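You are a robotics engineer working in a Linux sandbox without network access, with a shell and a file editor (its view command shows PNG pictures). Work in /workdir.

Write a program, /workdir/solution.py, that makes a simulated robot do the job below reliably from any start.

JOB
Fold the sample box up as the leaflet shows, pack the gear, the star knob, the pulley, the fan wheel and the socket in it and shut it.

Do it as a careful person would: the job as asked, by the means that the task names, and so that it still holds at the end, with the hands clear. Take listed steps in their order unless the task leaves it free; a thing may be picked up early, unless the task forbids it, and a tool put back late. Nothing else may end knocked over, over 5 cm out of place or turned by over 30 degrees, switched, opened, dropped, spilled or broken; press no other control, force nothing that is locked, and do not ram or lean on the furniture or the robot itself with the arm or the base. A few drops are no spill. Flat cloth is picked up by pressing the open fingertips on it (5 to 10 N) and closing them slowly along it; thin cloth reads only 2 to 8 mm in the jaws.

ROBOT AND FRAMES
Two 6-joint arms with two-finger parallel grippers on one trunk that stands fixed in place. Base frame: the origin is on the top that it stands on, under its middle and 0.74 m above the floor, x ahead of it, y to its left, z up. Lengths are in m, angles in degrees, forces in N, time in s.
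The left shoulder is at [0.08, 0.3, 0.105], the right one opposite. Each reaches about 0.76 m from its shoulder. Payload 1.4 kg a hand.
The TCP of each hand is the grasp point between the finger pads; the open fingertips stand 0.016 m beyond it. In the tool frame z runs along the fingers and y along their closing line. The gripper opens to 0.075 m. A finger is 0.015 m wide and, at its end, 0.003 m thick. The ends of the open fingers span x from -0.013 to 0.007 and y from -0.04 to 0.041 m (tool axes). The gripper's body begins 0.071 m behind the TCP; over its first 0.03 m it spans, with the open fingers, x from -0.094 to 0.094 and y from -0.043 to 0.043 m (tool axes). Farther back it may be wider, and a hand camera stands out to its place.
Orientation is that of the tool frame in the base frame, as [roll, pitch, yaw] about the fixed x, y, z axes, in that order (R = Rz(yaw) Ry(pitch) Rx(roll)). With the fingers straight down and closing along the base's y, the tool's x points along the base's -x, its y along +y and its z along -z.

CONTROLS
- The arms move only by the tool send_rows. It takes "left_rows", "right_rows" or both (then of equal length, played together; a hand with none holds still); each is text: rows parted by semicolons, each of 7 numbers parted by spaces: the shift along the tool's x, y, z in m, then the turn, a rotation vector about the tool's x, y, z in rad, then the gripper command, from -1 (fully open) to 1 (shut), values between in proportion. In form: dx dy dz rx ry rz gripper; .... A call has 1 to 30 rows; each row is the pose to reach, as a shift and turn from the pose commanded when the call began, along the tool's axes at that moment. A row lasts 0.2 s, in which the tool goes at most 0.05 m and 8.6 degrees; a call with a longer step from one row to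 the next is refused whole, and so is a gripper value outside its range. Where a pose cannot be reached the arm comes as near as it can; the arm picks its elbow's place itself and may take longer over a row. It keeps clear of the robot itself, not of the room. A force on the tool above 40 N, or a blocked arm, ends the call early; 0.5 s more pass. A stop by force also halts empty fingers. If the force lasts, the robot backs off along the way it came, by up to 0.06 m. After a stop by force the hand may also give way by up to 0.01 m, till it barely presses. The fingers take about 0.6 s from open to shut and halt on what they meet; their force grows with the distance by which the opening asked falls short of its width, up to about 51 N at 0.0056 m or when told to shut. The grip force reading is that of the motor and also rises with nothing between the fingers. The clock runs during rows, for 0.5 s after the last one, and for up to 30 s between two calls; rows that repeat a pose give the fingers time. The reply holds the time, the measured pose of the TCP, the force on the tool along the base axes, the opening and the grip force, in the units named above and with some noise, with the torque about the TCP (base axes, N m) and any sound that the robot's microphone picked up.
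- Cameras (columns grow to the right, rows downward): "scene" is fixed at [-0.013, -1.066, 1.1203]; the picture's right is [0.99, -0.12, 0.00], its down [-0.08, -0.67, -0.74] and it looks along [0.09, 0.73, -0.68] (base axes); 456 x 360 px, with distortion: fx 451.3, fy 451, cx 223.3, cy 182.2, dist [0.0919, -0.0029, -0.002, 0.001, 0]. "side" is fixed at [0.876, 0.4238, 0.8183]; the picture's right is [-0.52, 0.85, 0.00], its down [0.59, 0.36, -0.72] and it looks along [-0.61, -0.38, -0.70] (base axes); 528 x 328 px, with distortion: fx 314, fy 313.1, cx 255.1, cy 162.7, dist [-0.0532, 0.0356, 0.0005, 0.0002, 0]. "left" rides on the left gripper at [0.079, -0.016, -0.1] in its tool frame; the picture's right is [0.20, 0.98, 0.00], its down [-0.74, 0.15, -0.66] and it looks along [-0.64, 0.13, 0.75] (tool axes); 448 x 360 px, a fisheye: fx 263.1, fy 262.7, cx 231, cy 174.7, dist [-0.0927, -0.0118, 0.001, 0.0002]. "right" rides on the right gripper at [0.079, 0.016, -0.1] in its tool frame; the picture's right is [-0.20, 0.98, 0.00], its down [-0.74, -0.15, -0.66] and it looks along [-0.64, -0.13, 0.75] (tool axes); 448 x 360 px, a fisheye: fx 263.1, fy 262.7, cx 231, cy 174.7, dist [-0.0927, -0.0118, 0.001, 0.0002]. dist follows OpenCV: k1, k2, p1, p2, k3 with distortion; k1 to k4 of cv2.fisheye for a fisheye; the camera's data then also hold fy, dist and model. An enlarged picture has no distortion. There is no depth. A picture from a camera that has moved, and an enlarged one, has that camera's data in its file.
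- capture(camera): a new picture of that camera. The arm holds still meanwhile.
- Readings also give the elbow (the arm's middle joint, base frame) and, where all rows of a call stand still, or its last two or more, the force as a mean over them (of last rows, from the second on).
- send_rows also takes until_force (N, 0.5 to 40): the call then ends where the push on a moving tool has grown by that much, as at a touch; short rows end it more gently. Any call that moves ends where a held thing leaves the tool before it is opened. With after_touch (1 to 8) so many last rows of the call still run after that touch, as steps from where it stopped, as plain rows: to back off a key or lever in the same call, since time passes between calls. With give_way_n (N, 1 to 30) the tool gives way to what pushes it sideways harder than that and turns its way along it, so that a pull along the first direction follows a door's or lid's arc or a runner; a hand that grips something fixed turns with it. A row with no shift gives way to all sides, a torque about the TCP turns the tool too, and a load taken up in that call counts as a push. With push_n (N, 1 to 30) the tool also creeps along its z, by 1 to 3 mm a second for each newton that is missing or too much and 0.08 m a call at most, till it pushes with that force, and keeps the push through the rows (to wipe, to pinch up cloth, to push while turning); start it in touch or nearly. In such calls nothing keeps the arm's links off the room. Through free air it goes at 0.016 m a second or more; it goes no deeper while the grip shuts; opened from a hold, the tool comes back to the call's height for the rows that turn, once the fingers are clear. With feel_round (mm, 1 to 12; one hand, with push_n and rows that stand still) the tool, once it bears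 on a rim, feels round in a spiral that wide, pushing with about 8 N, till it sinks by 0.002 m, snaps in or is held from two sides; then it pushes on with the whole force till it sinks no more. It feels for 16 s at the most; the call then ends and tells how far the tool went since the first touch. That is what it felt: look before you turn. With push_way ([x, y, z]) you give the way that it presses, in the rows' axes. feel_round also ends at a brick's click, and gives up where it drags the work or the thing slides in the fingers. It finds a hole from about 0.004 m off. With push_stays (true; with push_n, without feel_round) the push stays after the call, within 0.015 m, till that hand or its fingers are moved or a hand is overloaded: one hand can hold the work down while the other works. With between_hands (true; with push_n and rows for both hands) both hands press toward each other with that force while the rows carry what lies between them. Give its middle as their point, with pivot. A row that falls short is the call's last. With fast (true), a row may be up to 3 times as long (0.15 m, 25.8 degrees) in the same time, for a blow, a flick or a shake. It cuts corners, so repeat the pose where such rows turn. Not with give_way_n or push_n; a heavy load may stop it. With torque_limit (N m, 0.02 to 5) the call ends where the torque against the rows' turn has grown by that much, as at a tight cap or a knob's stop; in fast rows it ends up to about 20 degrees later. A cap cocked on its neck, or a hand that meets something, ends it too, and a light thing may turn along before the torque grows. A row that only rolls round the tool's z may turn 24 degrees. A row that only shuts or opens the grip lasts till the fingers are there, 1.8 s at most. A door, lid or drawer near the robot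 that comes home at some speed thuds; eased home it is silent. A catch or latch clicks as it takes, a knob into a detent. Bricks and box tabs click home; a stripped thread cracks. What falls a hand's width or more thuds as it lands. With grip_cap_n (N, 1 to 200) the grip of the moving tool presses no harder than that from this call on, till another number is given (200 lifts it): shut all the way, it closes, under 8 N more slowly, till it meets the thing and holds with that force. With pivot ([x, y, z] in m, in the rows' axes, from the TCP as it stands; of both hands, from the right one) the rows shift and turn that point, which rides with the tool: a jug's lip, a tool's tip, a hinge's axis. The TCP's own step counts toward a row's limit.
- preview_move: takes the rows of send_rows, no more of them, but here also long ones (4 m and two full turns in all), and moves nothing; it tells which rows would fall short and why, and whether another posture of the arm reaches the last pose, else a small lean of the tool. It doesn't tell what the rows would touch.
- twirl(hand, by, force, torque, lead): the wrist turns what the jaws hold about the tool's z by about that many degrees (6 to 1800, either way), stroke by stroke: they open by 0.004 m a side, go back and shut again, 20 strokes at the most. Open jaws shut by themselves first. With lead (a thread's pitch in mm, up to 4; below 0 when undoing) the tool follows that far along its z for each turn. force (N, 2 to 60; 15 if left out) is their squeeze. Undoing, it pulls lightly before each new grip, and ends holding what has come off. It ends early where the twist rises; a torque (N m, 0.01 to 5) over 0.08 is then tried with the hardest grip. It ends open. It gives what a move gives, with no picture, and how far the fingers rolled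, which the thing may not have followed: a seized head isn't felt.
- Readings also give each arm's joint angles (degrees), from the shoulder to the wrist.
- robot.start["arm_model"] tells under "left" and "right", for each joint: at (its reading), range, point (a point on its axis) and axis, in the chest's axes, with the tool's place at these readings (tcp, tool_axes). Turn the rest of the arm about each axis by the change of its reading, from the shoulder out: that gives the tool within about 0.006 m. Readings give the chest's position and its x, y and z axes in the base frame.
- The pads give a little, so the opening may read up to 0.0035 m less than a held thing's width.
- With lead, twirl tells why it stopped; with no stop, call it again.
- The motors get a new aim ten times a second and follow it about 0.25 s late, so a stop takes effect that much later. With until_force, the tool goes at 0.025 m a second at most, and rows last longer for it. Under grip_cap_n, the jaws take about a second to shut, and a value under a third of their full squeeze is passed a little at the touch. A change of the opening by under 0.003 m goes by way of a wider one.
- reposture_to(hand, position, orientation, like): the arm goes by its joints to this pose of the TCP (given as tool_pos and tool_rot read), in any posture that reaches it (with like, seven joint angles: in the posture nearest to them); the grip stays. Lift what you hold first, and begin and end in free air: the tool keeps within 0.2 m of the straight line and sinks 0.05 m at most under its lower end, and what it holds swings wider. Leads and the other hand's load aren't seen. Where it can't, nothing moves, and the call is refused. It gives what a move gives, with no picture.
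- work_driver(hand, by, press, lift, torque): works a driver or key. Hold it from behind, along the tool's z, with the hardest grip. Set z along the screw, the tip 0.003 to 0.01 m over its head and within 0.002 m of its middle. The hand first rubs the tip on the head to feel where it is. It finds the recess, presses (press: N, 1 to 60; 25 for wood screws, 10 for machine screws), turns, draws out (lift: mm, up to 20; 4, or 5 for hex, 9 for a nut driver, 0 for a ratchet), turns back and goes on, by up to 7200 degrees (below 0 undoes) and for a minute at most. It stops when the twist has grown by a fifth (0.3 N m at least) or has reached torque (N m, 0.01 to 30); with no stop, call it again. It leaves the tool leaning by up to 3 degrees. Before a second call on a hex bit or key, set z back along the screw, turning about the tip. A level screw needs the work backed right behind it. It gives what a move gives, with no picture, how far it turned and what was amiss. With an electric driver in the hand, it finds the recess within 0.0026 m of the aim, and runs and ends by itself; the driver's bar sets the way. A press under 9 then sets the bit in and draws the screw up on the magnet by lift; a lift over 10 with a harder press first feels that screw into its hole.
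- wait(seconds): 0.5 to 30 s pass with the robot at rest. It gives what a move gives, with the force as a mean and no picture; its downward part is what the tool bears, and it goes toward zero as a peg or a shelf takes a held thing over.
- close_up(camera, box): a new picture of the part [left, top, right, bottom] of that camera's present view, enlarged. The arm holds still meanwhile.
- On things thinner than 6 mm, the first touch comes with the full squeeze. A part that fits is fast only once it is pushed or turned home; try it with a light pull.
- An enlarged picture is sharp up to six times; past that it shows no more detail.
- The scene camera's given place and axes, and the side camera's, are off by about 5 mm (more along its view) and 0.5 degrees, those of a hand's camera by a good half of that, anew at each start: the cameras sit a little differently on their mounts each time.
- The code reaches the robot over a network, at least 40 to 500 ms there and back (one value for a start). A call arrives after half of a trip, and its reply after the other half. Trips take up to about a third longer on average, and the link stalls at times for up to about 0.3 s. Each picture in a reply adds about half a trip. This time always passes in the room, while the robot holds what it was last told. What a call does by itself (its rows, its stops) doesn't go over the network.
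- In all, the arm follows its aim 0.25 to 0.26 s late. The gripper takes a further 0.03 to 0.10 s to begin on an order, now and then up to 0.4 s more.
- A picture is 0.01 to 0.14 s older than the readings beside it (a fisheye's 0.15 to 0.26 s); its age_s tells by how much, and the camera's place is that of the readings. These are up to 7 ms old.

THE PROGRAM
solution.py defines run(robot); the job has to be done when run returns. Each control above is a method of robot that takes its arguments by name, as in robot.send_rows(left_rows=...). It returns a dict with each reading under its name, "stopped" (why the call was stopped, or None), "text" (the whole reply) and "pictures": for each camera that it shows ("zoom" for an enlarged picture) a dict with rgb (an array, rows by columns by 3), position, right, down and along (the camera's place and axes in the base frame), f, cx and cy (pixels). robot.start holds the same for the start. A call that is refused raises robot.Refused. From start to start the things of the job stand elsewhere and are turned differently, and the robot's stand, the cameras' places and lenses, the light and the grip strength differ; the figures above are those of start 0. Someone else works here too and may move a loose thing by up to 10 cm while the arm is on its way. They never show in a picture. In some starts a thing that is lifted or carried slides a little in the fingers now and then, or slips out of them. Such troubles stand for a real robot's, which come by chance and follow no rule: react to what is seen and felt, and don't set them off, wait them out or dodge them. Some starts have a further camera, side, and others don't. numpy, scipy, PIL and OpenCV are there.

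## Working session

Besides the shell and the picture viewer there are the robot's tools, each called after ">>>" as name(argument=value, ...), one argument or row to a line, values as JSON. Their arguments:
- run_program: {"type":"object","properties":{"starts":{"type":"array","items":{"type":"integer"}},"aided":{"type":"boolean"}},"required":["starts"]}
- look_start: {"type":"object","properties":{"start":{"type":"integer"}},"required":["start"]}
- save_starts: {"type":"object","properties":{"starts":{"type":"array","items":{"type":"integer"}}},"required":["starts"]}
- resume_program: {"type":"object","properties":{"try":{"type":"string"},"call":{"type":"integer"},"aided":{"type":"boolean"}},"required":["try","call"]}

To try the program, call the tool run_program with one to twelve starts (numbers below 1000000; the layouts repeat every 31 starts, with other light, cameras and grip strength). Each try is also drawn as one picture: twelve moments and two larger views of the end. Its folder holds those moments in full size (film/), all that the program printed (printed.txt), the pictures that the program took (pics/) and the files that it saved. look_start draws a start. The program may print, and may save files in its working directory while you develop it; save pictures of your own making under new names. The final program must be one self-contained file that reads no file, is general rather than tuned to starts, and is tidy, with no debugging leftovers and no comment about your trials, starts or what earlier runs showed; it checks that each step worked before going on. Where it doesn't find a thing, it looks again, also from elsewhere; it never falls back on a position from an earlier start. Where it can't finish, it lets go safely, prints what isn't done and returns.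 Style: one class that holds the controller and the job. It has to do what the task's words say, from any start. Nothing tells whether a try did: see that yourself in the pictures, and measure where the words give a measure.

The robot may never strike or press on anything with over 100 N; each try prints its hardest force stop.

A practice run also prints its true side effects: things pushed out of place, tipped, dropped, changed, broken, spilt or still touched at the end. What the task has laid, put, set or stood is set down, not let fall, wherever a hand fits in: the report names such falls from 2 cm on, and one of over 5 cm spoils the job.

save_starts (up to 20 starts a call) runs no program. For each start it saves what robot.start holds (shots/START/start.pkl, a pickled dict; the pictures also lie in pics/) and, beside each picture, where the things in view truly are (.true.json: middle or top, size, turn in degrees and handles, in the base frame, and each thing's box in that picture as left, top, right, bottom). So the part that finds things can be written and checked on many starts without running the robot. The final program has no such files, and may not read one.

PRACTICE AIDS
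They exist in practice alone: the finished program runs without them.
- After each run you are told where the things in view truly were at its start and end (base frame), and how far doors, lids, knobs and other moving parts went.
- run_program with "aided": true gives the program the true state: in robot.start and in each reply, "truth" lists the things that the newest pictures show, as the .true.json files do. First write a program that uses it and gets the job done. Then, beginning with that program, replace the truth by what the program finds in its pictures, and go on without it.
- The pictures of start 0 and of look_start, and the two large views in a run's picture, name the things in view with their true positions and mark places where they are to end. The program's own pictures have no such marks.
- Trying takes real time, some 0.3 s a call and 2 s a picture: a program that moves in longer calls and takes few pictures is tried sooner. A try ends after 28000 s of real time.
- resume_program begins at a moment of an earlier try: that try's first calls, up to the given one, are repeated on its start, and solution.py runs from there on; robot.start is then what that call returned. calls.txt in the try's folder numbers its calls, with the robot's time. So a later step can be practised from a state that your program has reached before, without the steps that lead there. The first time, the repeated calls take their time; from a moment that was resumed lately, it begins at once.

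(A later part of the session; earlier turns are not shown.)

```bash
cd /workdir; sed -n '/MARK.*pack the socket/,$p' runs/059_start23/dev.txt | cut -c1-260 | head -70; cat devbot.py
```

```text
== MARK 576 pack the socket t=1130 cpu=96
576 station [282 -32] -1 does 1 merit 1.00 
  plan bw l lf m0.96: l (-1, 0, 0) | r (-1, 0, 0) [0.0 -72]
581 look  | err box [-1.2 0.6] 0.4  share 0.83 cpu 0.1
586 look  | err box [-1.1 0.4] 0.5  share 0.77 cpu 0.1
  holder r z 31.6 lean 39 F [-0.9 -0.8 -0.4]
588 rise l at [-1.3 95 163] lag [1.3 -0.4 0.7] F [0.6 1.5 0.6] w 0.0 moved [-0.1 -3.9] -0 l=4
595 relax l at [-1.1 59 48] lag [1.1 2.0 -0.4] F [-3.7 0.9 3.2] w 45.8 moved [0.2 -10.5] -1 bw=90 l=63 rbe=90
599 look moved [0.2 -3.4] -1 l=69 lf=53 | err box [-1.4 1.2] 0.2 rbe-6 lbe-6 lf-14 share 0.74 cpu 1.2
601 touch r at [-1.0 -70 101] lag [1.0 0.1 -2.2] F [-0.2 -0.7 1.1] w 30.1 
603 tuck 0.8 r at [-1.0 -61 84] lag [1.0 1.5 -1.1] F [-1.0 -0.9 1.1] w 30.1 bw=88 l=74 lf=62
605 tuck 1.7 r at [-1.8 -53 83] lag [1.8 3.0 1.1] F [-0.2 -4.5 -0.7] w 30.5 bw=86 l=77 lf=74
607 tuck 2.6 r at [-2.1 -49 82] lag [2.1 5.4 2.9] F [-1.0 -6.4 -0.2] w 30.6 lf=86
609 tuck 3.1 r at [-2.8 -47 77] lag [2.8 3.2 1.0] F [2.2 -5.9 4.1] w 30.5 l=80 lf=88
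611 tuck 3.6 r at [-3.5 -48 72] lag [3.5 2.5 -3.5] F [0.4 -6.7 8.5] w 30.2 
613 tuck 3.6 r at [-4.2 -49 67] lag [4.2 1.4 -7.8] F [0.8 -10.0 14.4] w 30.4 moved [0.6 2.7] -1 lf=90
615 free r at [0.7 -117 122] lag [-0.7 -0.7 -2.7] F [-2.2 1.2 -1.1] w 0.0 lf=87
618 look  | err box [-1.4 1.2] 0.3 rbe-6 lbe-6 lf-40 share 0.71 cpu 0.8
623 look  | err box [-1.1 1.1] 0.4 lbe-6 rbe-9 lf-39 share 0.77 cpu 1.5
Trying again to shut the lid: the flap has not gone in.
625 station [281 -31] -1 does 1 merit 1.00 
  plan bw l lf m1.01: l (-1, 0, 0) | r (-1, -15, 0) [-0.0 -74]
629 look  | err box [-1.4 0.8] 0.6 lf-39 share 0.73 cpu 0.1
634 look  | err box [-0.8 0.2] 0.2 lf-41 rbe-13 share 0.76 cpu 0.1
  holder r z 46.3 lean 46 F [-0.3 -0.2 10.4]
636 rise l at [-1.4 79 39] lag [1.4 1.0 0.1] F [1.9 5.6 1.2] w 0.0 bw=90 lf=94
642 relax l at [-1.4 64 42] lag [1.4 -3.3 5.1] F [-2.0 -0.2 0.7] w 45.2 moved [-2.4 -55] -1 bw=58 l=49 rbe=87
652 look moved [-2.3 -55] -1  | err box [-1.0 1.6] 0.6 rbe-11 lbe-8 rlw+3 llw-3 share 0.75 cpu 2.9
657 look moved [0.8 -4.6] -0 bw=51 l=47 | err box [-1.2 1.6] 0.1 rlw+5 rbe-10 lbe-7 share 0.79 cpu 1.8
Trying again to shut the lid: the lid has not come over.
659 station [276 -88] -3 does 1 merit 1.00 
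  plan bw l lf m0.78: l (-1, 0, 0) | r (-1, 0, 0) [0.0 -72]
663 look lf=56 | err box [-1.3 0.7] 0.2 lf-3 share 0.87 cpu 0.1
668 look  | err box [-0.9 0.4] 0.2 rbe-9 lbe-7 share 0.83 cpu 0.1
  holder r z 43.9 lean 43 F [1.9 -2.0 9.1]
670 rise l at [-1.9 79 38] lag [1.9 1.0 0.8] F [-1.7 4.9 -0.2] w 0.1 bw=90 rbe=90
676 relax l at [-5.8 90 26] lag [5.8 -30 22] F [-4.3 15.9 3.6] w 45.3 moved [-1.7 -7.1] 1 lbe=111 rbe=111
686 look moved [0.2 -49] -1 bw=62 lbe=90 l=45 rbe=87 | err box [-0.6 0.8] 0.4 rbe-10 lbe-8 share 0.73 cpu 2.8
691 look moved [0.9 -6.1] -0 bw=51 | err box [-0.6 0.9] 0.4 l-12 bw+9 rbe-9 lbe-7 share 0.63 cpu 3.3
Trying again to shut the lid: the lid has not come over.
693 station [273 -142] -3 does 1 merit 0.92 
  plan bw l lf m0.39: l (-1, 0, 0) | r (-1, 0, 25) [25 -72]
697 look  | err box [-0.6 1.0] 0.1 rbe-8 l-3 share 0.80 cpu 0.1
702 look  | err box [-0.6 -1.1] 0.3 lbe-7 rbe-8 share 0.75 cpu 0.2
  holder r z 33.0 lean 39 F [0.6 -0.4 0.8]
704 rise l at [-4.3 77 39] lag [4.3 3.2 -0.4] F [-2.0 3.3 1.2] w 0.0 moved [-0.4 -9.0] 1 bw=80
710 relax l at [-7.0 75 32] lag [7.0 -14.8 15.4] F [0.2 2.7 -0.7] w 45.2 moved [0.8 -23] 5 bw=90 rbe=90
720 look moved [5.3 -50] 3 bw=60 rbe=87 | err box [-0.7 2.1] 0.6 bw+22 rbe-9 l-27 lbe-7 share 0.55 cpu 3.9
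725 look moved [-0.0 -6.4] -1 bw=51 | err box [-0.4 2.1] 0.6 l-5 bw+4 rlw+5 rbe-6 lbe-7 share 0.74 cpu 1.7
Trying again to shut the lid: the lid has not come over.
727 station [275 -197] -0 does 1 merit 0.09 
727 station [280 -25] 0 does 1 merit 0.84 
  plan  m1.03: r ('front wall', 0, 1, 0) 
731 look  | err box [-0.5 -0.0] 0.2 rlw+6 share 0.86 cpu 0.1
734 pinch r at [0.1 -76 26] lag [-0.1 1.6 -3.6] F [1.3 1.3 0.1] w 9.0 iw=90
740 look moved [1.3 -5.6] -0 wt=89 | err box [-0.6 0.5] 0.2 rlw+6 rbe-4 share 0.84 cpu 0.2
  plan bw l lf m1.13: l (-1, 0, 0) | r (-1, -15, 0) [-0.0 -74]
744 look  | err box [-1.2 0.2] 0.2 rlw+3 rbe-3 lf-3 lbe-5 share 0.83 cpu 0.1
749 look  | err box [-1.2 0.7] 0.4 lbe-4 share 0.83 cpu 0.1
  holder r z 46.4 lean 46 F [2.3 -1.4 11.9]
751 rise l at [-1.5 79 37] lag [1.5 1.1 2.1] F [0.5 3.2 0.6] w 0.0 bw=90 rbe=90
757 relax l at [-7.8 86 26] lag [7.8 -25 21] F [-3.5 7.9 -2.7] w 44.9 moved [-5.6 -12.4] 0 lbe=108 rbe=108
767 look moved [-2.6 -48] -1 bw=62 lbe=90 rbe=87 | err box [-0.5 1.5] 0.7 lbe-4 rlw+3 llw-3 share 0.74 cpu 3.7
772 look moved [0.9 -5.8] -0 bw=51 | err box [-1.0 1.4] 0.4 rlw+5 lf-3 share 0.79 cpu 1.5
Trying again to shut the lid: the lid has not come over.
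774 station [277 -81] -0 does 1 merit 1.00 
  plan bw l lf m1.16: l (-1, 15, 0) | r (-1, 30, 25) [25 -75]
778 look  | err box [-0.9 -0.1] 0.3 lf-3 share 0.84 cpu 0.1
783 look  | err box [-0.9 0.0] 0.3  share 0.79 cpu 0.1
  holder r z 45.9 lean 51 F [0.7 -2.1 11.7]
import os
os.environ.setdefault('OMP_NUM_THREADS','1');os.environ.setdefault('OPENBLAS_NUM_THREADS','1')
import sys,pickle,time,json,traceback
sys.path.insert(0,'/workdir')
from core import *
import core
cv2.setNumThreads(1)
np.set_printoptions(formatter={'float_kind':lambda v:'%.0f'%v if abs(v)>=20 else '%.1f'%v},linewidth=200)
def short(n): return ''.join(w[0] for w in n.split())
def slim(r): return {k:v for k,v in r.items() if k not in('pictures','truth','text','arm_model')}
def true_box(T,folds):
    "box pose (or None) and the folds that the truth T (dict by name) tells"
    T={k[11:]:t for k,t in T.items() if k.startswith('sample box')}
    ang={k:t['now'] for k,t in T.items() if 'now' in t}
    if '' not in T: return None,ang
    f={**folds,**ang};tilt=T['']['tilt'] if T['']['tilt']>2 and f['back wall']>10 and T['']['centre'][2]>.005 else 0.
    P=panel_poses({**f,'floor':tilt});A=[apply(P['floor'],(0,0,1.5))[:2]];B=[T['']['centre'][:2]];y0=T['']['yaw'];ang['floor']=tilt
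    if tilt>20 and f['lid']<5: ang['back wall']=tilt;ang['lid']=0.
    for k in('left side','right side','front wall','back wall'):
        if k in T: A.append(apply(P['floor'],PANELS[k].hinge)[:2]);B.append(T[k]['pivot'][:2])
    A=np.array(A);B=np.array(B)*1e3
    x=least_squares(lambda x:np.r_[((A@spin(2,np.radians(x[2]))[:2,:2].T+x[:2]-B)/.3).ravel(),(x[2]-y0)/.3],[*B[0],y0]).x
    if T['']['tilt']>1 and not tilt: ang['TILT']=T['']['tilt']
    return flat_pose(*x),ang
def errs(box,folds,tb,ang,least=3):
    o=''
    if tb is not None: D=inv(tb)@box;o='box %s %.1f '%(D[:2,3],bearing(D[:,0]))
    return o+' '.join('%s%+d'%(short(k),folds[k]-v) for k,v in ang.items() if k in folds and abs(folds[k]-v)>least)
class Stop(Exception): pass
class Dev(BoxPacker):
    cheat=False;quiet=True;notepics=True;until=None;tmax=1e9
    def __init__(s,robot,prev=None,n=None):
        s.n=0;s.log=[];s.looks=[];s.truth={};s.fresh={};s.seen={};s.t0=time.time();s.c0=time.process_time()
        if prev:
            s.robot=robot;L=pickle.load(open(f'/workdir/runs/{prev}/log.pkl','rb'));s.restore([l for l in L['calls'] if l['n']==n][0]['state']);s.n=n
            for h in HANDS:
                A=s.arms[h];q=inverse(A,s.aim[h].pose);T=forward(A,inverse(NOMINAL[h],s.commanded[h]))
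                if apart(forward(A,q+give(A,q,s.aim[h].force)),T)[0]>2: s.aim[h]=Way(T,s.reading[h+'_width']*1e3);print('aim reset',h)
        else:
            BoxPacker.__init__(s,robot);s.seen={t['name']:t for t in robot.start.get('truth') or []}
            s.log.append(dict(n=0,control='start',r=slim(robot.start),truth=robot.start.get('truth'),pics={c:{k:v for k,v in p.items() if k!='rgb'} for c,p in robot.start['pictures'].items()}))
    def state(s):
        d={k:v for k,v in s.__dict__.items() if k not in('robot','log','looks','t0','c0','lenses','reading','fresh','seen','cheat','notepics','until','tmax')}
        return pickle.dumps(d|dict(reading=slim(s.reading),lenses={c:{**p,'rgb':p['rgb'].shape} for c,p in s.lenses.items()}))
    def restore(s,state):
        s.__dict__.update(pickle.loads(state));s.lenses={c:{**p,'rgb':np.broadcast_to(np.uint8(0),p['rgb'])} for c,p in s.lenses.items()}
    def snap(s):
        if s.log: s.log[-1]['state']=s.state()
    def call(s,control,**a):
        if s.log and 'state' not in s.log[-1]: s.snap()
        if s.reading['time']>s.tmax: raise Stop
        r=BoxPacker.call(s,control,**a);s.n+=1
        s.fresh={t['name']:t for t in r.get('truth') or []}
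        if control in('capture','close_up'): s.seen.update(s.fresh)
        s.log.append(dict(n=s.n,control=control,camera=a.get('camera'),r=slim(s.reading),truth=r.get('truth') if control in('capture','close_up') else None,pics={c:{k:v for k,v in p.items() if k!='rgb'} for c,p in (r.get('pictures') or {}).items()}))
        for t in r['text'].split('\n'):
            if not t.startswith(('left_','right_','time','chest','left joints','right joints','stops so far')) and t.strip() and (control in('send_rows','wait') or 'command' in t or 'heard' in t or 'force' in t): print('  >>',s.n,t[:160])
        return r
    def save(s): s.snap();pickle.dump(dict(calls=s.log,looks=s.looks),open('log.pkl','wb'));print('end n %d t %.0f real %.0f cpu %.0f'%(s.n,s.reading['time'],time.time()-s.t0,time.process_time()-s.c0))
    def mark(s,t):
        s.last=t;s.snap();print('== MARK',s.n,t,'t=%.0f cpu=%.0f'%(s.reading['time'],time.process_time()-s.c0))
        if t==s.until: raise Stop
    def changes(s,T):
        tb,ang=true_box(T,{**s.folds,**s.truth});ch={k:v for k,v in ang.items() if abs(v-s.truth.get(k,0))>1.5};s.truth.update(ch);o=''
        if tb is not None and s.box is not None:
            D=inv(s.box)@tb
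            if apart(D,np.eye(4))[0]>2.5 or apart(D,np.eye(4))[1]>1.5: o='moved %s %.0f '%(D[:2,3],bearing(D[:,0]))
        return tb,ang,o+' '.join('%s=%d'%(short(k),v) for k,v in sorted(ch.items()))
    def look(s,*a,**k):
        rec=dict(n=s.n,state=s.state(),a=a,k=k);s.looks.append(rec);s.seen={};before=s.box;c=time.process_time();fail=None
        try:
            if s.cheat: s.share=s.understand(s.box_views(),a[0] if a else ())
            else: BoxPacker.look(s,*a,**k)
        except Trouble as e: fail=e
        now,s.box=s.box,before;tb,ang,o=s.changes(s.seen);s.box=now;rec.update(last=s.n,box=tb,folds=ang)
        print(s.n,'look',o,'| err',errs(s.box,s.folds,tb,ang),'share %.2f cpu %.1f'%(getattr(s,'share',0),time.process_time()-c))
        if s.cheat:
            if tb is not None: s.box=tb
            s.folds.update({k:v for k,v in ang.items() if k in PANELS})
        if fail: raise fail
    def understand(s,*a,**k):
        s.share=BoxPacker.understand(s,*a,**k);return s.share
    def survey(s):
        BoxPacker.survey(s);tb,ang,_=s.changes(s.seen);T=s.seen
        print('survey',errs(s.box,s.folds,tb,ang),'edge %.0f %.0f'%(bearing(s.outward),s.edge),'at',s.box[:2,3],'%.0f'%bearing(s.box[:,0]),s.fixed)
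        print('  offsets',*((np.degrees(s.arms[h].offsets),s.arms[h].foot[:3,3]-FOOT[h]) for h in HANDS))
        if 'sample board' in T: print('  board',s.board.mean(0)-np.array(T['sample board']['centre'][:2])*1e3,s.part_errs())
        s.mark('survey')
    def part_errs(s,names=None):
        return ' '.join('%s %s'%(short(k),p.place[:2]-np.array(s.seen[k]['centre'][:2])*1e3)+(' yaw %.0f'%((p.yaw-s.seen[k]['yaw']+90)%180-90) if k=='socket' else '') for k,p in s.parts.items() if k in s.seen and (not names or k in names))
    def spot_part(s,name,views,middle,radius):
        r=BoxPacker.spot_part(s,name,views,middle,radius);t=s.seen.get(name)
        print(s.n,'spot',name,r,s.part_errs([name]),t and ('in box %s z %s tilt %s'%(apply(inv(s.box),np.array(t['centre'])*1e3)[:2],t['foot_top_z'],t['tilt'])));return r
    def note(s,txt,hand=None,pic=True):
        o=''
        if hand:
            T=s.tip(hand);o='%s at %s lag %s F %s w %.1f '%(hand[0],T[:3,3],s.aimed(hand).pose[:3,3]-T[:3,3],np.array(s.reading[hand+'_ft_force'])@s.box[:3,:3],s.width(hand))
            if pic and s.notepics:
                c=s.fixed[-1];p=s.lenses[c];size=np.array(p['rgb'].shape[1::-1]);uv=pixels(View(p,s.mounts[c],*[None]*4),s.corners())
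                half=size/2*np.clip(((np.ptp(uv,axis=0)+14)/size).max(),1/6,1);mid=np.clip((uv.min(0)+uv.max(0))/2,half,size-half)
                s.call('close_up',camera=c,box=[int(round(n)) for n in(*mid-half,*mid+half)]);o+=s.changes(s.fresh)[2]
        print(s.n,txt,o)
    def take_up(s,plan):
        w,h=plan.work,plan.hold
        print('  plan %s m%.2f: %s %s'%(' '.join(map(short,plan.result)),plan.merit,w.hand[0],w.choice),'| %s %s %s'%(h.hand[0],h.choice,h.ways[1].pose[:2,3]) if h else '')
        BoxPacker.take_up(s,plan)
        if s.holder: print('  holder',s.holder[0],'z %.1f'%s.tip(s.holder)[2,3],'lean %.0f'%np.degrees(np.arccos(-s.tip(s.holder)[2,2])),'F',np.array(s.reading[s.holder+'_ft_force']))
    def go(s,first=0):
        out=sys.stdout
        if s.quiet: sys.stdout=open('dev.txt','w',buffering=1)
        s.end='?'
        try:
            if s.board is None: s.survey()
            for stage in s.stages()[first:]: s.work_through(*stage)
            s.end='DONE';s.back_off()
            s.with_both(s.park)
        except Stop: s.end='stopped'
        except Trouble as e: s.end='TROUBLE %s'%e
        except Exception as e: traceback.print_exc(file=sys.stdout);s.end='CRASH %r'%e
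        finally: print(s.end);s.save();sys.stdout=out;print(s.end,'after',getattr(s,'last',None))
def why(s,options,scenes,n=6):
    out=[]
    for o in options:
        q=inverse(s.arms[o.hand],s.box@np.array([w.pose for w in o.ways]))
        sc=[s.comfort(o.hand,q[k:k+1],o.ways[k].width,scenes[min(k,len(scenes)-1)])[0] for k in range(len(q))];k=int(np.argmin(sc))
        b=ball_centres(s.arms[o.hand],q[k]);low=b[:,2]-RADII
        out.append((min(sc),o.hand,o.choice,'way',k,np.degrees(q[k]).round(),'post %.0f low %.0f hand %.0f'%((np.hypot(b[:,0],b[:,1])-RADII-np.where(low<120,55,30)).min(),low.min(),hand_gap((s.box@o.ways[k].pose)[None],o.ways[k].width,scenes[min(k,len(scenes)-1)])[0]),np.round(sc,1)))
    for x in sorted(out,key=lambda x:-x[0])[:n]: print('     ',*x[1:])
class Dropper(Dev):
    "tests the recovery: lets one part fall, or gives up one carry"
    def choose(s,table):
        s.inject=None;here=s.robot.start['pictures']['scene']['position']
        for n,x in table.items():
            if np.allclose(pickle.load(open(f'/workdir/shots/{n}/start.pkl','rb'))['pictures']['scene']['position'],here,atol=2e-4): s.inject=x
    def arrive(s,hand,way,planned):
        if not(s.load and s.inject and s.inject[0]==s.load): return Dev.arrive(s,hand,way,planned)
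        mode,s.inject=s.inject[1],None;print('INJECT',s.load,mode)
        if mode=='table':
            P=[p for p in (np.r_[s.board.mean(0),0]+r*heading(a) for r in (140,170) for a in range(0,360,15)) if cv2.pointPolygonTest(s.board,tuple(map(float,p[:2])),True)<-40 and s.may_lie(s.load,p+60*np.array([X,Y,-X,-Y])).all()]
            s.approach(hand,s.rate([Option(np.linalg.norm(p-s.box[:3,3])/1000,hand,[around(apply(inv(s.box),p),t,12,h,w) for h,w in((40,0),(0,66))],0) for p in P for t in range(0,360,30)],[s.obstacles()])[0].option.ways[0]);print('drop at',(s.box@s.tip(hand))[:3,3])
        else: s.approach(hand,moved(way,np.array([10,-8,-15.])*(mode=='box')))
        if mode!='back':
            load,s.load=s.load,None;s.grip(hand,60);s.grip(hand,0);s.load=load
        raise Trouble('injected')
```

```bash
cd /workdir; for s in 0 13 7 29 21 26 5 12 18; do echo "--- $s"; sed -n '/MARK.*pack the socket/,$p' runs/059_start$s/dev.txt | grep -v "station\|^[0-9]* look  |" | cut -c1-170 | sed 's/share.*//' ; done
```

```text
--- 0
== MARK 579 pack the socket t=845 cpu=63
  plan bw l lf m1.00: l (-1, 0, 0) | r (-1, 0, 0) [0.0 -72]
584 look moved [1.1 2.6] 1  | err box [-0.8 -0.7] -0.1  
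  holder r z 46.8 lean 45 F [0.3 -0.6 10.5]
591 rise l at [-1.0 96 163] lag [1.0 0.6 0.6] F [3.2 0.4 -0.2] w 0.3 l=4
598 relax l at [-0.6 61 48] lag [0.6 -0.1 -0.0] F [-3.3 0.1 3.2] w 45.9 bw=90 l=66
602 look rbe=89 | err box [-1.5 -1.9] 0.9 rbe-6 
604 touch r at [0.6 -64 105] lag [-0.6 -0.5 -2.4] F [0.1 -0.6 0.8] w 29.7 
606 tuck 0.1 r at [0.3 -58 90] lag [-0.3 0.3 1.2] F [0.3 -2.3 1.1] w 29.8 bw=86 l=73 lf=65
608 tuck 1.8 r at [-0.1 -49 84] lag [0.1 0.5 3.8] F [1.9 -4.5 -0.2] w 29.9 bw=84 l=75 lf=89
610 tuck 2.4 r at [-0.2 -44 82] lag [0.2 0.2 3.6] F [0.0 -4.4 1.2] w 29.9 lf=103
612 tuck 2.4 r at [0.3 -43 76] lag [-0.3 -0.3 2.7] F [-1.0 -2.9 2.1] w 29.9 moved [1.5 4.5] -1 l=77
614 tuck 3.4 r at [0.3 -43 69] lag [-0.3 -1.7 -0.2] F [0.3 -3.5 2.0] w 30.1 moved [1.6 6.9] -1 l=79 lf=99
616 tuck 4.4 r at [0.1 -43 60] lag [-0.1 -2.9 -0.1] F [-0.0 -2.6 1.0] w 30.0 moved [1.6 8.5] -1 l=83 lf=97
618 free r at [0.3 -117 118] lag [-0.3 -0.3 1.3] F [-0.2 0.3 -2.0] w 0.0 moved [1.8 8.4] -1 lf=91
621 look moved [1.8 8.4] -1  | err box [-1.0 -1.6] 0.3 rbe-6 
624 press r at [-1.2 -53 46] lag [1.2 1.4 1.6] F [0.4 -0.1 1.7] w 0.0 bw=87 l=93 lf=85
== MARK 630 shut the lid t=901 cpu=68
DONE
end n 632 t 908 real 2081 cpu 68
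--- 13
== MARK 597 pack the socket t=949 cpu=58
  plan bw l lf m0.84: l (-1, 15, 0) | r (-1, 0, 0) [0.0 -72]
  holder r z 45.8 lean 45 F [2.0 -1.6 12.0]
609 rise l at [-0.9 97 165] lag [0.9 0.1 -0.1] F [-0.8 0.5 -1.5] w 0.0 l=4
616 relax l at [-1.6 59 49] lag [1.6 2.5 -0.8] F [2.1 -0.5 3.3] w 45.7 moved [-0.8 -4.8] -0 bw=90 lbe=90 l=64
620 look moved [-1.1 -4.7] -0 rbe=90 | err box [0.8 -0.6] 0.6 rbe-6 
622 touch r at [-0.8 -65 105] lag [0.8 -0.4 -0.7] F [0.3 -1.2 1.1] w 30.2 
624 tuck -2.3 r at [-1.1 -59 91] lag [1.1 1.2 2.1] F [-0.4 -2.1 1.1] w 30.3 bw=86 l=72 lf=64
626 tuck 0.0 r at [-1.3 -52 86] lag [1.3 1.2 2.4] F [0.6 -3.8 1.1] w 30.4 bw=85 l=76 lf=78
628 tuck 0.8 r at [-1.0 -47 81] lag [1.0 1.5 3.5] F [-1.7 -3.8 0.6] w 30.7 moved [-0.8 3.2] -0 lf=90
630 tuck 1.5 r at [-1.1 -46 75] lag [1.1 0.3 2.5] F [-0.4 -3.9 1.4] w 30.5 moved [-0.5 6.8] 0 l=79 lf=87
632 tuck 2.2 r at [-2.0 -45 70] lag [2.0 -1.1 -1.4] F [0.2 -4.1 2.7] w 30.5 moved [-0.8 7.5] 0 lf=90
634 tuck 2.6 r at [-1.7 -45 60] lag [1.7 -3.3 -1.6] F [0.6 -2.1 1.4] w 29.5 moved [-0.8 9.5] 0 l=84
636 free r at [-1.0 -117 118] lag [1.0 -0.9 1.5] F [-0.7 0.8 -1.7] w 0.0 moved [-0.7 9.7] 0 
639 look moved [-0.7 9.7] 0  | err box [0.6 -0.4] 0.2 rbe-5 
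642 press r at [-1.7 -54 46] lag [1.7 1.8 2.1] F [1.0 1.1 1.7] w 0.0 bw=87 l=93 lf=86
== MARK 648 shut the lid t=1014 cpu=65
DONE
end n 650 t 1023 real 2221 cpu 65
--- 7
== MARK 568 pack the socket t=966 cpu=51
  plan  m0.50: r ('front wall', -30, 1, -30) 
576 pinch r at [30 -73 23] lag [-0.3 -0.3 0.2] F [-1.0 -0.7 -0.3] w 8.9 
582 look moved [-2.6 -0.4] 0  | err box [1.3 -0.4] -0.2  
  plan bw l lf m0.97: l (-1, 0, 0) | r (-1, 0, 0) [0.0 -72]
  holder r z 46.6 lean 45 F [-0.9 0.9 12.3]
593 rise l at [-1.2 94 164] lag [1.2 1.1 -0.0] F [3.9 0.8 1.3] w 0.0 l=4
600 relax l at [-0.4 59 47] lag [0.4 2.2 0.1] F [-0.0 -0.2 2.9] w 46.1 moved [-1.7 -2.4] -0 bw=90 l=65 rbe=92
604 look moved [-1.7 -2.4] -0 lbe=92 | err box [1.5 0.1] 0.4 bw-3 l+3 lf-3 rbe-4 
606 touch r at [-1.1 -63 105] lag [1.1 -0.7 -1.9] F [0.1 0.8 0.4] w 30.0 
608 tuck -2.1 r at [-1.5 -58 91] lag [1.5 0.2 1.3] F [-2.8 -1.6 -1.0] w 30.0 bw=87 l=72 lf=68 rbe=90
610 tuck -0.5 r at [-1.5 -52 85] lag [1.5 1.4 3.1] F [1.0 -3.9 0.4] w 30.0 bw=85 lbe=89 l=75 lf=82
612 tuck 0.5 r at [-1.6 -46 82] lag [1.6 0.7 3.0] F [-2.2 -4.8 0.1] w 30.0 lf=98
614 tuck 0.8 r at [-1.4 -46 77] lag [1.4 0.1 1.4] F [-0.8 -3.2 2.2] w 30.0 moved [-1.4 2.9] -0 l=78 lf=95
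616 tuck 1.7 r at [-1.0 -46 69] lag [1.0 -1.1 -0.2] F [-1.1 -2.3 2.1] w 29.9 moved [-0.8 5.2] -0 l=80 lf=93
618 tuck 3.3 r at [-1.0 -47 58] lag [1.0 -0.9 0.7] F [-1.2 -2.2 2.4] w 29.9 moved [-0.8 6.2] -0 l=84
620 free r at [0.7 -118 119] lag [-0.7 0.5 0.8] F [-0.2 -0.7 -0.6] w 0.0 moved [-0.8 6.3] -0 lf=90
623 look moved [-0.8 6.3] -0  | err box [1.6 0.9] -0.0 bw+3 l-3 
626 press r at [-1.4 -54 46] lag [1.4 2.0 1.8] F [1.0 -0.2 1.9] w 0.0 bw=87 l=93 lf=85
== MARK 632 shut the lid t=1053 cpu=58
DONE
end n 634 t 1062 real 2323 cpu 58
--- 29
== MARK 619 pack the socket t=980 cpu=80
  plan  m0.52: r ('front wall', -30, 1, -30) 
627 pinch r at [29 -74 26] lag [1.1 0.0 -0.7] F [0.0 -0.9 -0.5] w 9.1 
633 look moved [2.3 1.9] 1 lbe=87 | err box [-1.0 0.7] -0.2  
  plan bw l lf m0.97: l (-1, 0, 0) | r (-1, 0, 0) [0.0 -72]
  holder r z 44.8 lean 44 F [-2.1 -0.6 11.8]
644 rise l at [-1.9 96 166] lag [1.9 -0.7 -2.1] F [3.6 1.7 0.9] w 0.1 l=4
651 relax l at [-0.6 61 48] lag [0.6 0.3 -0.8] F [-1.3 -0.6 3.7] w 45.9 moved [0.8 -2.4] 0 bw=90 lbe=90 l=64
657 touch r at [-0.8 -63 104] lag [0.8 -0.3 -0.2] F [1.4 -0.9 1.4] w 29.3 moved [1.1 2.3] 0 
659 tuck -0.1 r at [-1.5 -57 93] lag [1.5 0.2 1.5] F [0.7 -2.5 2.1] w 29.4 moved [1.1 2.3] 0 bw=87 l=69 lf=66
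661 tuck 1.2 r at [-1.8 -49 87] lag [1.8 0.2 2.9] F [2.3 -3.3 0.6] w 30.0 moved [1.1 2.3] 0 bw=85 lbe=89 l=73 lf=84
663 tuck 2.1 r at [-2.0 -44 83] lag [2.0 -0.1 2.6] F [-1.3 -5.1 0.7] w 30.1 moved [1.1 2.3] 0 lf=98
665 tuck 2.4 r at [-2.6 -44 77] lag [2.6 -0.3 1.5] F [1.1 -2.6 1.6] w 30.0 moved [1.1 5.3] -0 l=76 lf=95
667 tuck 3.4 r at [-2.1 -43 69] lag [2.1 -1.6 -0.4] F [-0.8 -1.6 1.4] w 29.7 moved [1.4 8.0] -0 l=79 lf=93
669 tuck 4.6 r at [-2.2 -45 60] lag [2.2 -1.2 -0.6] F [-0.1 -1.5 2.1] w 29.8 moved [1.4 9.0] -0 l=83 lf=91
671 free r at [-0.9 -119 119] lag [0.9 1.0 0.5] F [-1.7 1.1 -1.3] w 0.0 moved [1.3 8.9] -0 
674 look moved [1.3 8.9] -0  | err box [-1.3 0.3] -0.2  
677 press r at [-2.2 -54 46] lag [2.2 2.1 2.1] F [-0.8 -0.1 1.8] w 0.0 bw=87 l=93 lf=86
== MARK 683 shut the lid t=1060 cpu=86
DONE
end n 685 t 1068 real 2333 cpu 87
--- 21
== MARK 587 pack the socket t=854 cpu=49
  plan bw l lf m1.00: l (-1, 0, 0) | r (-1, 0, 0) [0.0 -72]
  holder r z 46.7 lean 45 F [-1.0 0.3 12.1]
599 rise l at [-1.4 96 164] lag [1.4 1.0 0.1] F [-3.4 0.6 -1.2] w 0.0 l=4
606 relax l at [-0.0 60 47] lag [0.0 1.2 0.6] F [0.1 -1.3 3.6] w 45.7 moved [-0.7 -2.6] 0 bw=90 l=64 rbe=89
612 touch r at [-1.5 -63 108] lag [1.5 -0.1 -1.1] F [0.0 -0.7 1.6] w 30.2 
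614 tuck -1.1 r at [-1.7 -57 95] lag [1.7 0.3 1.0] F [-0.1 -2.2 1.8] w 30.1 bw=86 l=71 lf=67
616 tuck 0.8 r at [-1.6 -50 89] lag [1.6 1.2 2.0] F [-0.4 -3.6 1.7] w 30.2 bw=84 l=73 lf=86
618 tuck 1.5 r at [-1.5 -45 84] lag [1.5 0.8 2.1] F [0.7 -4.2 1.8] w 30.2 lf=97
620 tuck 2.3 r at [-1.6 -44 78] lag [1.6 0.1 1.6] F [1.2 -4.4 1.4] w 30.2 moved [-0.2 4.1] -0 l=77
622 tuck 3.1 r at [-0.8 -44 69] lag [0.8 -1.2 0.2] F [-0.7 -2.4 2.0] w 30.2 moved [0.1 7.5] -0 l=80 lf=93
624 tuck 4.4 r at [-0.7 -45 61] lag [0.7 -1.4 -0.9] F [1.2 -2.8 1.5] w 30.3 moved [0.4 8.5] 0 l=83 lf=91
626 free r at [-0.0 -117 120] lag [0.0 -0.8 -0.3] F [-2.1 1.1 0.0] w 0.0 moved [0.1 8.5] -0 
629 look moved [0.1 8.5] -0  | err box [0.6 0.5] 0.1 rbe-7 lf+19 
632 press r at [-1.5 -54 46] lag [1.5 2.3 1.6] F [-2.4 -0.8 0.7] w 0.0 bw=87 l=93 lf=86
== MARK 638 shut the lid t=912 cpu=54
DONE
end n 640 t 920 real 2080 cpu 55
--- 26
== MARK 638 pack the socket t=919 cpu=58
  plan bw l lf m1.00: l (-1, 0, 0) | r (-1, 0, 0) [0.0 -72]
643 look moved [-2.7 -0.6] 0  | err box [2.5 1.0] -0.1  
648 look moved [-2.5 -1.0] 0  | err box [2.6 1.8] -0.1  
  holder r z 45.6 lean 45 F [2.0 0.7 12.5]
650 rise l at [-0.1 95 166] lag [0.1 0.5 -1.9] F [1.4 0.6 0.3] w 0.1 moved [-2.6 -1.8] 0 l=4
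657 relax l at [-1.1 59 49] lag [1.1 1.7 -1.4] F [3.9 -1.6 2.8] w 46.1 moved [-2.3 -4.1] -0 bw=90 lbe=90 l=58 rbe=90
661 look moved [-2.3 -4.1] -0  | err box [1.8 -1.1] 0.2 lbe-4 rbe-7 
663 touch r at [-0.6 -55 120] lag [0.6 -0.6 -0.3] F [0.3 -0.3 1.7] w 29.8 lf=57
665 tuck -1.3 r at [-0.8 -52 108] lag [0.8 -0.0 2.0] F [-0.1 -1.0 0.8] w 30.2 bw=88 l=63 lf=72
667 tuck -0.3 r at [-1.0 -47 96] lag [1.0 -1.1 1.4] F [0.1 -2.2 1.5] w 30.2 bw=84 l=70 lf=87
669 tuck 1.5 r at [-2.2 -42 86] lag [2.2 -2.3 -0.1] F [0.6 -2.9 2.3] w 30.2 moved [-2.8 5.4] -1 l=74 lf=95
671 tuck 2.5 r at [-2.0 -42 79] lag [2.0 -2.3 -0.8] F [0.3 -2.8 2.3] w 30.2 moved [-2.8 7.8] -0 l=76
673 tuck 3.4 r at [-1.7 -43 71] lag [1.7 -2.3 -1.7] F [0.7 -2.1 1.8] w 30.3 moved [-2.8 8.1] -0 l=79
675 tuck 3.6 r at [-1.3 -44 61] lag [1.3 -2.7 -1.9] F [0.5 -2.0 3.1] w 30.5 moved [-2.8 8.8] -0 l=82 lf=92
677 free r at [-0.1 -118 119] lag [0.1 0.3 0.4] F [-3.0 0.3 -1.4] w 0.1 moved [-2.6 8.6] -0 
680 look moved [-2.6 8.6] -0  | err box [2.0 0.7] -0.3 bw+3 l-4 lbe-4 rbe-6 lf+3 
683 press r at [-0.9 -54 46] lag [0.9 1.9 2.3] F [0.2 0.0 1.3] w 0.1 bw=87 l=93 lf=85
== MARK 689 shut the lid t=975 cpu=65
DONE
end n 691 t 983 real 2193 cpu 65
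--- 5
== MARK 600 pack the socket t=856 cpu=48
  plan bw l lf m0.90: l (-1, 15, 0) | r (-1, 0, 0) [0.0 -72]
  holder r z 46.3 lean 45 F [0.7 -0.6 12.2]
612 rise l at [-1.2 95 165] lag [1.2 0.1 -0.1] F [-3.7 2.4 -2.8] w 0.0 l=4
619 relax l at [-1.0 60 49] lag [1.0 1.7 -0.9] F [1.7 -1.6 2.1] w 46.3 moved [-0.8 -2.4] 0 bw=90 lbe=90 l=61
623 look moved [-1.0 -2.3] 0 rbe=90 | err box [0.8 0.2] 0.3 rbe-5 
625 touch r at [-0.7 -62 109] lag [0.7 0.5 -0.5] F [-1.9 -0.8 -1.0] w 30.0 
627 tuck -1.5 r at [-0.8 -57 99] lag [0.8 0.7 1.2] F [0.7 -1.6 1.8] w 30.0 bw=88 l=65 lf=75
629 tuck -0.5 r at [-1.0 -50 90] lag [1.0 0.1 1.2] F [0.5 -2.8 2.3] w 30.2 bw=84 l=72 lf=86
631 tuck 1.3 r at [-0.6 -45 84] lag [0.6 -0.8 -0.0] F [1.0 -3.0 1.3] w 30.2 l=73 lf=98
633 tuck 2.1 r at [-0.7 -43 78] lag [0.7 -2.1 -1.2] F [-2.0 -3.1 0.5] w 30.0 moved [-0.9 6.0] 0 l=77 lf=96
635 tuck 4.0 r at [-0.9 -43 69] lag [0.9 -1.9 -2.2] F [0.1 -1.4 1.7] w 30.0 moved [-1.3 7.7] 0 l=80
637 tuck 5.4 r at [-0.9 -44 59] lag [0.9 -1.7 -2.0] F [-0.0 -2.1 2.3] w 30.5 moved [-1.6 8.3] -0 bw=86 l=83 lf=94
639 free r at [-0.2 -119 119] lag [0.2 1.7 0.7] F [-1.5 1.3 -0.9] w 0.0 moved [-1.4 8.2] -0 lf=91
642 look moved [-1.4 8.2] -0  | err box [0.8 0.3] 0.2 rbe-5 lf+10 
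645 press r at [-0.7 -55 46] lag [0.7 2.6 2.1] F [1.1 -0.5 1.7] w 0.0 l=93 lf=85
== MARK 651 shut the lid t=912 cpu=53
DONE
end n 653 t 920 real 2121 cpu 53
--- 12
== MARK 585 pack the socket t=850 cpu=51
  plan bw l lf m0.79: l (-1, 0, 0) | r (-1, 0, 0) [0.0 -72]
595 look moved [-2.0 2.1] 0  | err box [2.1 -1.6] -0.0 lf-3 
  holder r z 44.9 lean 44 F [2.8 -1.2 11.3]
597 rise l at [-1.0 95 164] lag [1.0 0.9 0.1] F [0.4 0.2 0.0] w 0.0 moved [-1.9 1.7] -0 l=4
604 relax l at [0.1 61 46] lag [-0.1 0.3 1.6] F [1.8 -0.9 3.7] w 45.5 bw=90 l=66 rbe=95
608 look lbe=91 rbe=91 | err box [1.8 -1.8] 0.5 rbe-5 lbe-5 
610 touch r at [-1.0 -65 100] lag [1.0 -0.3 -1.0] F [-0.6 -0.7 1.0] w 29.6 moved [-2.1 1.8] -0 
612 tuck -0.2 r at [-1.2 -59 87] lag [1.2 0.3 1.5] F [-0.2 -2.4 2.3] w 29.6 moved [-2.1 1.8] -0 bw=88 lbe=89 l=71 lf=69 rbe=89
614 tuck 0.9 r at [-1.4 -51 84] lag [1.4 1.5 2.9] F [0.5 -3.9 1.5] w 30.0 moved [-2.1 1.8] -0 bw=86 lf=86
616 tuck 1.8 r at [-1.6 -46 82] lag [1.6 2.0 3.2] F [-1.3 -5.1 -0.6] w 30.0 moved [-2.1 1.8] -0 l=73 lf=99
618 tuck 2.0 r at [-1.5 -46 78] lag [1.5 1.5 0.6] F [-0.0 -4.1 1.3] w 29.9 moved [-1.7 2.4] -0 bw=85 l=76
620 tuck 2.5 r at [-1.4 -45 69] lag [1.4 -0.8 0.2] F [0.8 -2.2 2.3] w 30.1 moved [-1.7 5.8] -0 l=79 lf=96
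622 tuck 4.2 r at [-1.8 -46 60] lag [1.8 -0.7 -1.1] F [-0.3 -2.6 2.5] w 30.2 moved [-2.1 7.1] -0 l=82 lf=94
624 free r at [-0.4 -118 119] lag [0.4 0.6 0.8] F [-0.6 0.4 -1.0] w 0.0 moved [-1.9 6.7] -0 lf=91
627 look moved [-1.9 6.7] -0  | err box [1.8 -1.4] 0.1 rbe-3 lbe-3 
630 press r at [-1.6 -54 46] lag [1.6 2.4 1.6] F [-0.5 -0.4 0.9] w 0.0 bw=87 l=93 lf=86
== MARK 636 shut the lid t=908 cpu=56
DONE
end n 638 t 916 real 2039 cpu 57
--- 18
== MARK 618 pack the socket t=1034 cpu=54
  plan bw l lf m0.90: l (-1, 15, 0) | r (-1, 0, 0) [0.0 -72]
  holder r z 46.9 lean 45 F [-0.7 -1.4 12.5]
630 rise l at [-2.3 98 163] lag [2.3 -1.0 2.1] F [-2.6 2.2 -2.1] w 0.0 l=4
637 relax l at [-3.2 63 46] lag [3.2 -0.9 2.5] F [1.2 -0.8 4.2] w 45.3 bw=90 l=68
641 look moved [-2.3 -1.2] -0 lf=53 | err box [2.4 1.5] 0.2 bw-4 l+4 lf-7 rbe-4 llw+4 
643 touch r at [-0.5 -65 99] lag [0.5 -0.1 -0.7] F [0.4 0.1 0.9] w 30.0 moved [-2.2 -1.4] -0 
645 tuck 1.1 r at [-1.1 -60 82] lag [1.1 2.0 2.4] F [-1.0 -1.6 1.7] w 30.0 bw=86 l=76 lf=66
647 tuck 2.9 r at [-1.9 -51 81] lag [1.9 2.7 4.6] F [0.3 -4.6 1.0] w 30.3 lbe=89 lf=88
649 tuck 3.2 r at [-2.0 -47 80] lag [2.0 4.0 5.9] F [2.6 -3.8 2.1] w 30.4 lf=99
651 tuck 3.2 r at [-1.5 -46 75] lag [1.5 2.7 4.0] F [0.5 -3.8 0.8] w 30.3 l=79
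653 tuck 4.2 r at [-1.1 -45 66] lag [1.1 1.1 3.1] F [-0.4 -3.3 0.7] w 30.3 moved [-2.2 4.0] 0 l=82 lf=95
655 tuck 5.4 r at [-0.9 -45 58] lag [0.9 0.3 1.4] F [0.9 -2.4 2.4] w 30.1 moved [-2.5 7.0] 0 l=85 lf=91
657 free r at [-0.5 -118 118] lag [0.5 0.9 1.8] F [-0.6 0.1 -1.6] w 0.0 moved [-2.4 7.2] 0 
660 look moved [-2.4 7.2] 0  | err box [2.6 0.8] -0.2 rbe-4 llw+4 lf+4 
663 press r at [-1.1 -55 44] lag [1.1 2.5 3.6] F [-0.5 -0.5 2.2] w 0.0 moved [-2.7 -1.0] 0 l=94 lf=85
669 look moved [-2.7 -1.0] 0  | err box [2.4 -0.8] -0.4 lf+18 l-3 
== MARK 669 shut the lid t=1104 cpu=60
DONE
end n 671 t 1113 real 2421 cpu 60
```

```bash
cd /workdir; sed -n '/MARK.*pack the socket/,$p' runs/059_start28/dev.txt | grep -v "station" | cut -c1-170 | sed 's/share.*//' | head -50; sed -n '/^def lid_folds/,/^$/p;/^AJAR/,/^$/p;/^PANELS/,/^$/p' src/a_geo.py; grep -n "Panel(" src/a_geo.py | head -30
```

```text
== MARK 574 pack the socket t=831 cpu=48
  plan bw l lf m1.00: l (-1, 0, 0) | r (-1, 0, 0) [0.0 -72]
579 look  | err box [0.9 0.1] 0.1  
584 look  | err box [0.9 -0.0] 0.2  
  holder r z 45.6 lean 45 F [1.8 -1.8 12.6]
586 rise l at [-0.9 94 163] lag [0.9 0.8 0.6] F [2.5 0.6 0.0] w 0.1 l=4
593 relax l at [-1.2 60 47] lag [1.2 1.0 0.6] F [2.9 -1.7 3.2] w 46.1 moved [-1.0 -2.5] 0 bw=90 lbe=90 l=65
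597 look moved [-1.0 -2.5] 0 rbe=90 | err box [0.8 -0.5] 0.1 lf+3 rbe-3 rlw+3 
599 touch r at [-0.9 -65 105] lag [0.9 -0.3 -0.3] F [-0.8 -1.3 0.0] w 30.2 
601 tuck -1.1 r at [-1.4 -59 92] lag [1.4 1.3 2.1] F [1.1 -2.1 1.6] w 30.2 bw=87 l=72 lf=63
603 tuck 0.4 r at [-2.1 -52 87] lag [2.1 2.1 2.3] F [-0.9 -3.7 1.7] w 30.5 bw=85 l=75 lf=77
605 tuck 1.8 r at [-2.1 -47 83] lag [2.1 2.1 1.8] F [1.2 -4.6 2.4] w 30.5 lf=92
607 tuck 2.1 r at [-2.6 -46 76] lag [2.6 1.1 2.0] F [0.9 -2.9 1.6] w 30.5 moved [-1.4 4.8] -0 l=78 lf=90
609 tuck 3.0 r at [-2.2 -45 71] lag [2.2 -0.5 -2.3] F [-0.5 -6.2 7.4] w 30.1 moved [-1.0 6.8] -0 l=80 lf=88
611 tuck 3.9 r at [-3.0 -45 67] lag [3.0 -2.0 -8.4] F [1.0 -10.0 16.3] w 30.4 moved [-1.4 7.5] -0 lf=90
613 free r at [-0.1 -118 118] lag [0.1 0.8 1.0] F [1.2 -0.3 -0.2] w 0.2 moved [-1.2 7.4] -0 lf=87
616 look moved [-1.2 7.4] -0  | err box [1.2 -0.3] 0.1 lf+5 rlw+3 
618 touch r at [-3.5 -63 70] lag [3.5 9.2 -2.7] F [0.1 -19.3 14.2] w 29.5 moved [-2.0 4.7] 0 
  >> 619 stopped in row 2 (right hand): the force on the tool passed its limit at 42 N (the readings are from after the stop); the commanded pose is now the measured one
626 look moved [-4.7 11.7] -1 iw=87 wt=91 | err box [1.5 -0.2] -0.0 lf-17 
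Trying again to shut the lid: the right arm was stopped: stopped in row 2 (right hand): the force on the tool passed its limit at 42 N (the readings are from after the st
  plan bw l lf m1.10: l (-1, 0, 0) | r (-1, 15, 0) [-0.0 -74]
632 look  | err box [1.4 -0.3] 0.2 lf-15 rlw+4 
637 look  | err box [1.2 -1.3] -0.3 lf-16 
  holder r z 46.1 lean 47 F [1.3 -2.5 14.3]
639 rise l at [-1.1 78 38] lag [1.1 1.9 0.7] F [2.3 6.4 1.9] w 0.0 bw=90 lf=94
645 relax l at [-0.6 63 42] lag [0.6 -2.2 5.6] F [-0.1 -0.6 0.9] w 45.2 moved [-2.7 -56] -1 bw=56 l=47
655 look moved [-2.9 -56] -1 rbe=87 | err box [1.3 -0.3] 0.2 bw+3 l-5 iw+3 
660 look bw=51 | err box [1.4 0.3] 0.3 l-20 bw+14 iw+3 rbe+3 
Trying again to shut the lid: the lid has not come over.
  plan bw l lf m1.11: l (-1, 0, 0) | r (-1, 0, -25) [-25 -72]
666 look  | err box [0.9 0.3] 0.2 iw+3 l-15 
671 look  | err box [1.6 1.1] 0.3 iw+3 bw+6 l-8 rbe+4 
  holder r z 45.6 lean 45 F [1.1 -1.6 13.0]
673 rise l at [-1.0 77 38] lag [1.0 3.1 1.0] F [-1.8 2.8 0.2] w 0.0 bw=89 l=45 lf=54 rbe=89
679 relax l at [-1.1 60 45] lag [1.1 0.5 2.1] F [-3.0 1.5 2.2] w 45.3 moved [-1.3 -19.0] -1 bw=82 l=66
683 look moved [-1.4 -19.1] -1  | err box [1.0 0.4] -0.1 lf+46 rbe+3 iw+3 
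685 touch r at [-30 -50 101] lag [4.8 8.9 6.2] F [-1.6 -13.3 5.3] w 29.5 moved [-2.9 3.1] -2 bw=85 f=10 llw=89 l=76 lf=57
687 tuck 6.0 r at [-30 -49 96] lag [5.1 10.3 8.8] F [1.1 -12.6 3.9] w 29.5 moved [-3.0 3.2] -2 f=16 l=83 lf=54
689 tuck 9.2 r at [-32 -49 89] lag [7.4 10.0 8.0] F [-1.3 -13.7 6.7] w 29.6 moved [-4.4 5.2] -3 l=86 lf=51
691 tuck 10.7 r at [-40 -48 74] lag [15.5 12.5 10.3] F [0.4 -11.7 3.2] w 29.5 moved [-8.5 15.2] -7 bw=86 f=10 lf=45
693 tuck 9.6 r at [-36 -47 69] lag [11.4 9.2 8.5] F [-1.3 -8.1 3.4] w 29.6 moved [-5.1 21] -5 f=8 rlw=91
695 tuck 7.5 r at [-35 -46 63] lag [10.2 4.6 5.0] F [-1.2 -5.6 3.6] w 29.6 moved [-4.1 25] -6 f=6 lf=43
697 tuck 7.9 r at [-33 -47 53] lag [8.4 3.5 5.3] F [-1.3 -5.8 3.5] w 29.6 moved [-2.2 28] -5 T=3 f=0 l=88 lf=40
699 free r at [-26 -116 117] lag [0.8 -1.9 2.2] F [-1.0 0.8 -2.6] w 0.0 moved [-0.6 24] -3 l=82 lf=42
702 look moved [-0.6 24] -3  | err box [0.1 0.3] -0.0 lf-3 
707 look moved [-0.7 -3.8] 0 bw=65 lbe=88 l=59 rbe=87 | err box [1.1 0.4] 0.6 rbe+4 rlw+3 lf+29 
Trying again to shut the lid: the flap has not gone in.
  plan bw l lf m0.89: l (-1, 0, 0) | r (-1, 15, 0) [-0.0 -74]
720 look l=53 | err box [1.5 -0.2] 0.4 iw+3 lf+29 l+5 
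PANELS = {
    'floor': panel(None, (0, 76.5), (0, -1), [(86.5, -76.5), (86.5, 76.5)]),
    'front wall': panel('floor', (0, -76.5), (0, -1), [(86.5, -121.7), (86.5, -76.5)]),
    'wall top': panel('front wall', (0, -121.7), (0, -1), [(83.5, -128.4), (83.5, -121.7)]),
    'inner wall': panel('wall top', (0, -128.4), (0, -1),
                        [(33, -170.5), (34, -173.5), (65, -173.5), (66, -170.5), (81.5, -170.5), (83.5, -128.4)]),
    'back wall': panel('floor', (0, 76.5), (0, 1), [(86.5, 76.5), (86.5, 121.6)]),
    'lid': panel('back wall', (0, 121.6), (0, 1), [(82, 121.6), (82, 264.5)]),
    'lid flap': panel('lid', (0, 264.5), (0, 1), [(78, 264.5), (65, 300.5)]),
}
for _name, _side in (('left', -1), ('right', 1)):
    PANELS[f'{_name} side'] = panel(
        'floor', (86.5, 0), (1, 0), [(86.5, -73.2), (132, -73.2), (132, 73.2), (86.5, 73.2)], _side)
    PANELS[f'{_name} front ear'] = panel(
        f'{_name} side', (110, -73.2), (0, -1),
        [(89.5, -73.2), (90, -131), (120, -131), (130.5, -112.5), (130.5, -73.2)], _side)
    PANELS[f'{_name} back ear'] = panel(
        f'{_name} side', (110, 73.2), (0, 1),
        [(130.5, 73.2), (130, 106.5), (119.5, 124.7), (89.5, 124.7), (89.5, 73.2)], _side)
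    PANELS[f'{_name} lid wing'] = panel(
        'lid', (82, 204), (1, 0),
        [(82, 127), (92, 129.5), (101, 137), (110, 149.5), (118.5, 166.5), (118.5, 242), (82, 256.5)], _side)

def lid_folds(back, lid, flap):
    return {'back wall': back, 'lid': lid, 'lid flap': flap}

AJAR = [folds for lid, flap in product(range(56, 96, 3), range(15, 112, 8)) if clears_front(folds := lid_folds(87, lid, flap))]

269:    return Panel(parent, mirror * (*hinge, CARD / 2), mirror * (*out, 0.0), mirror * outline)
```

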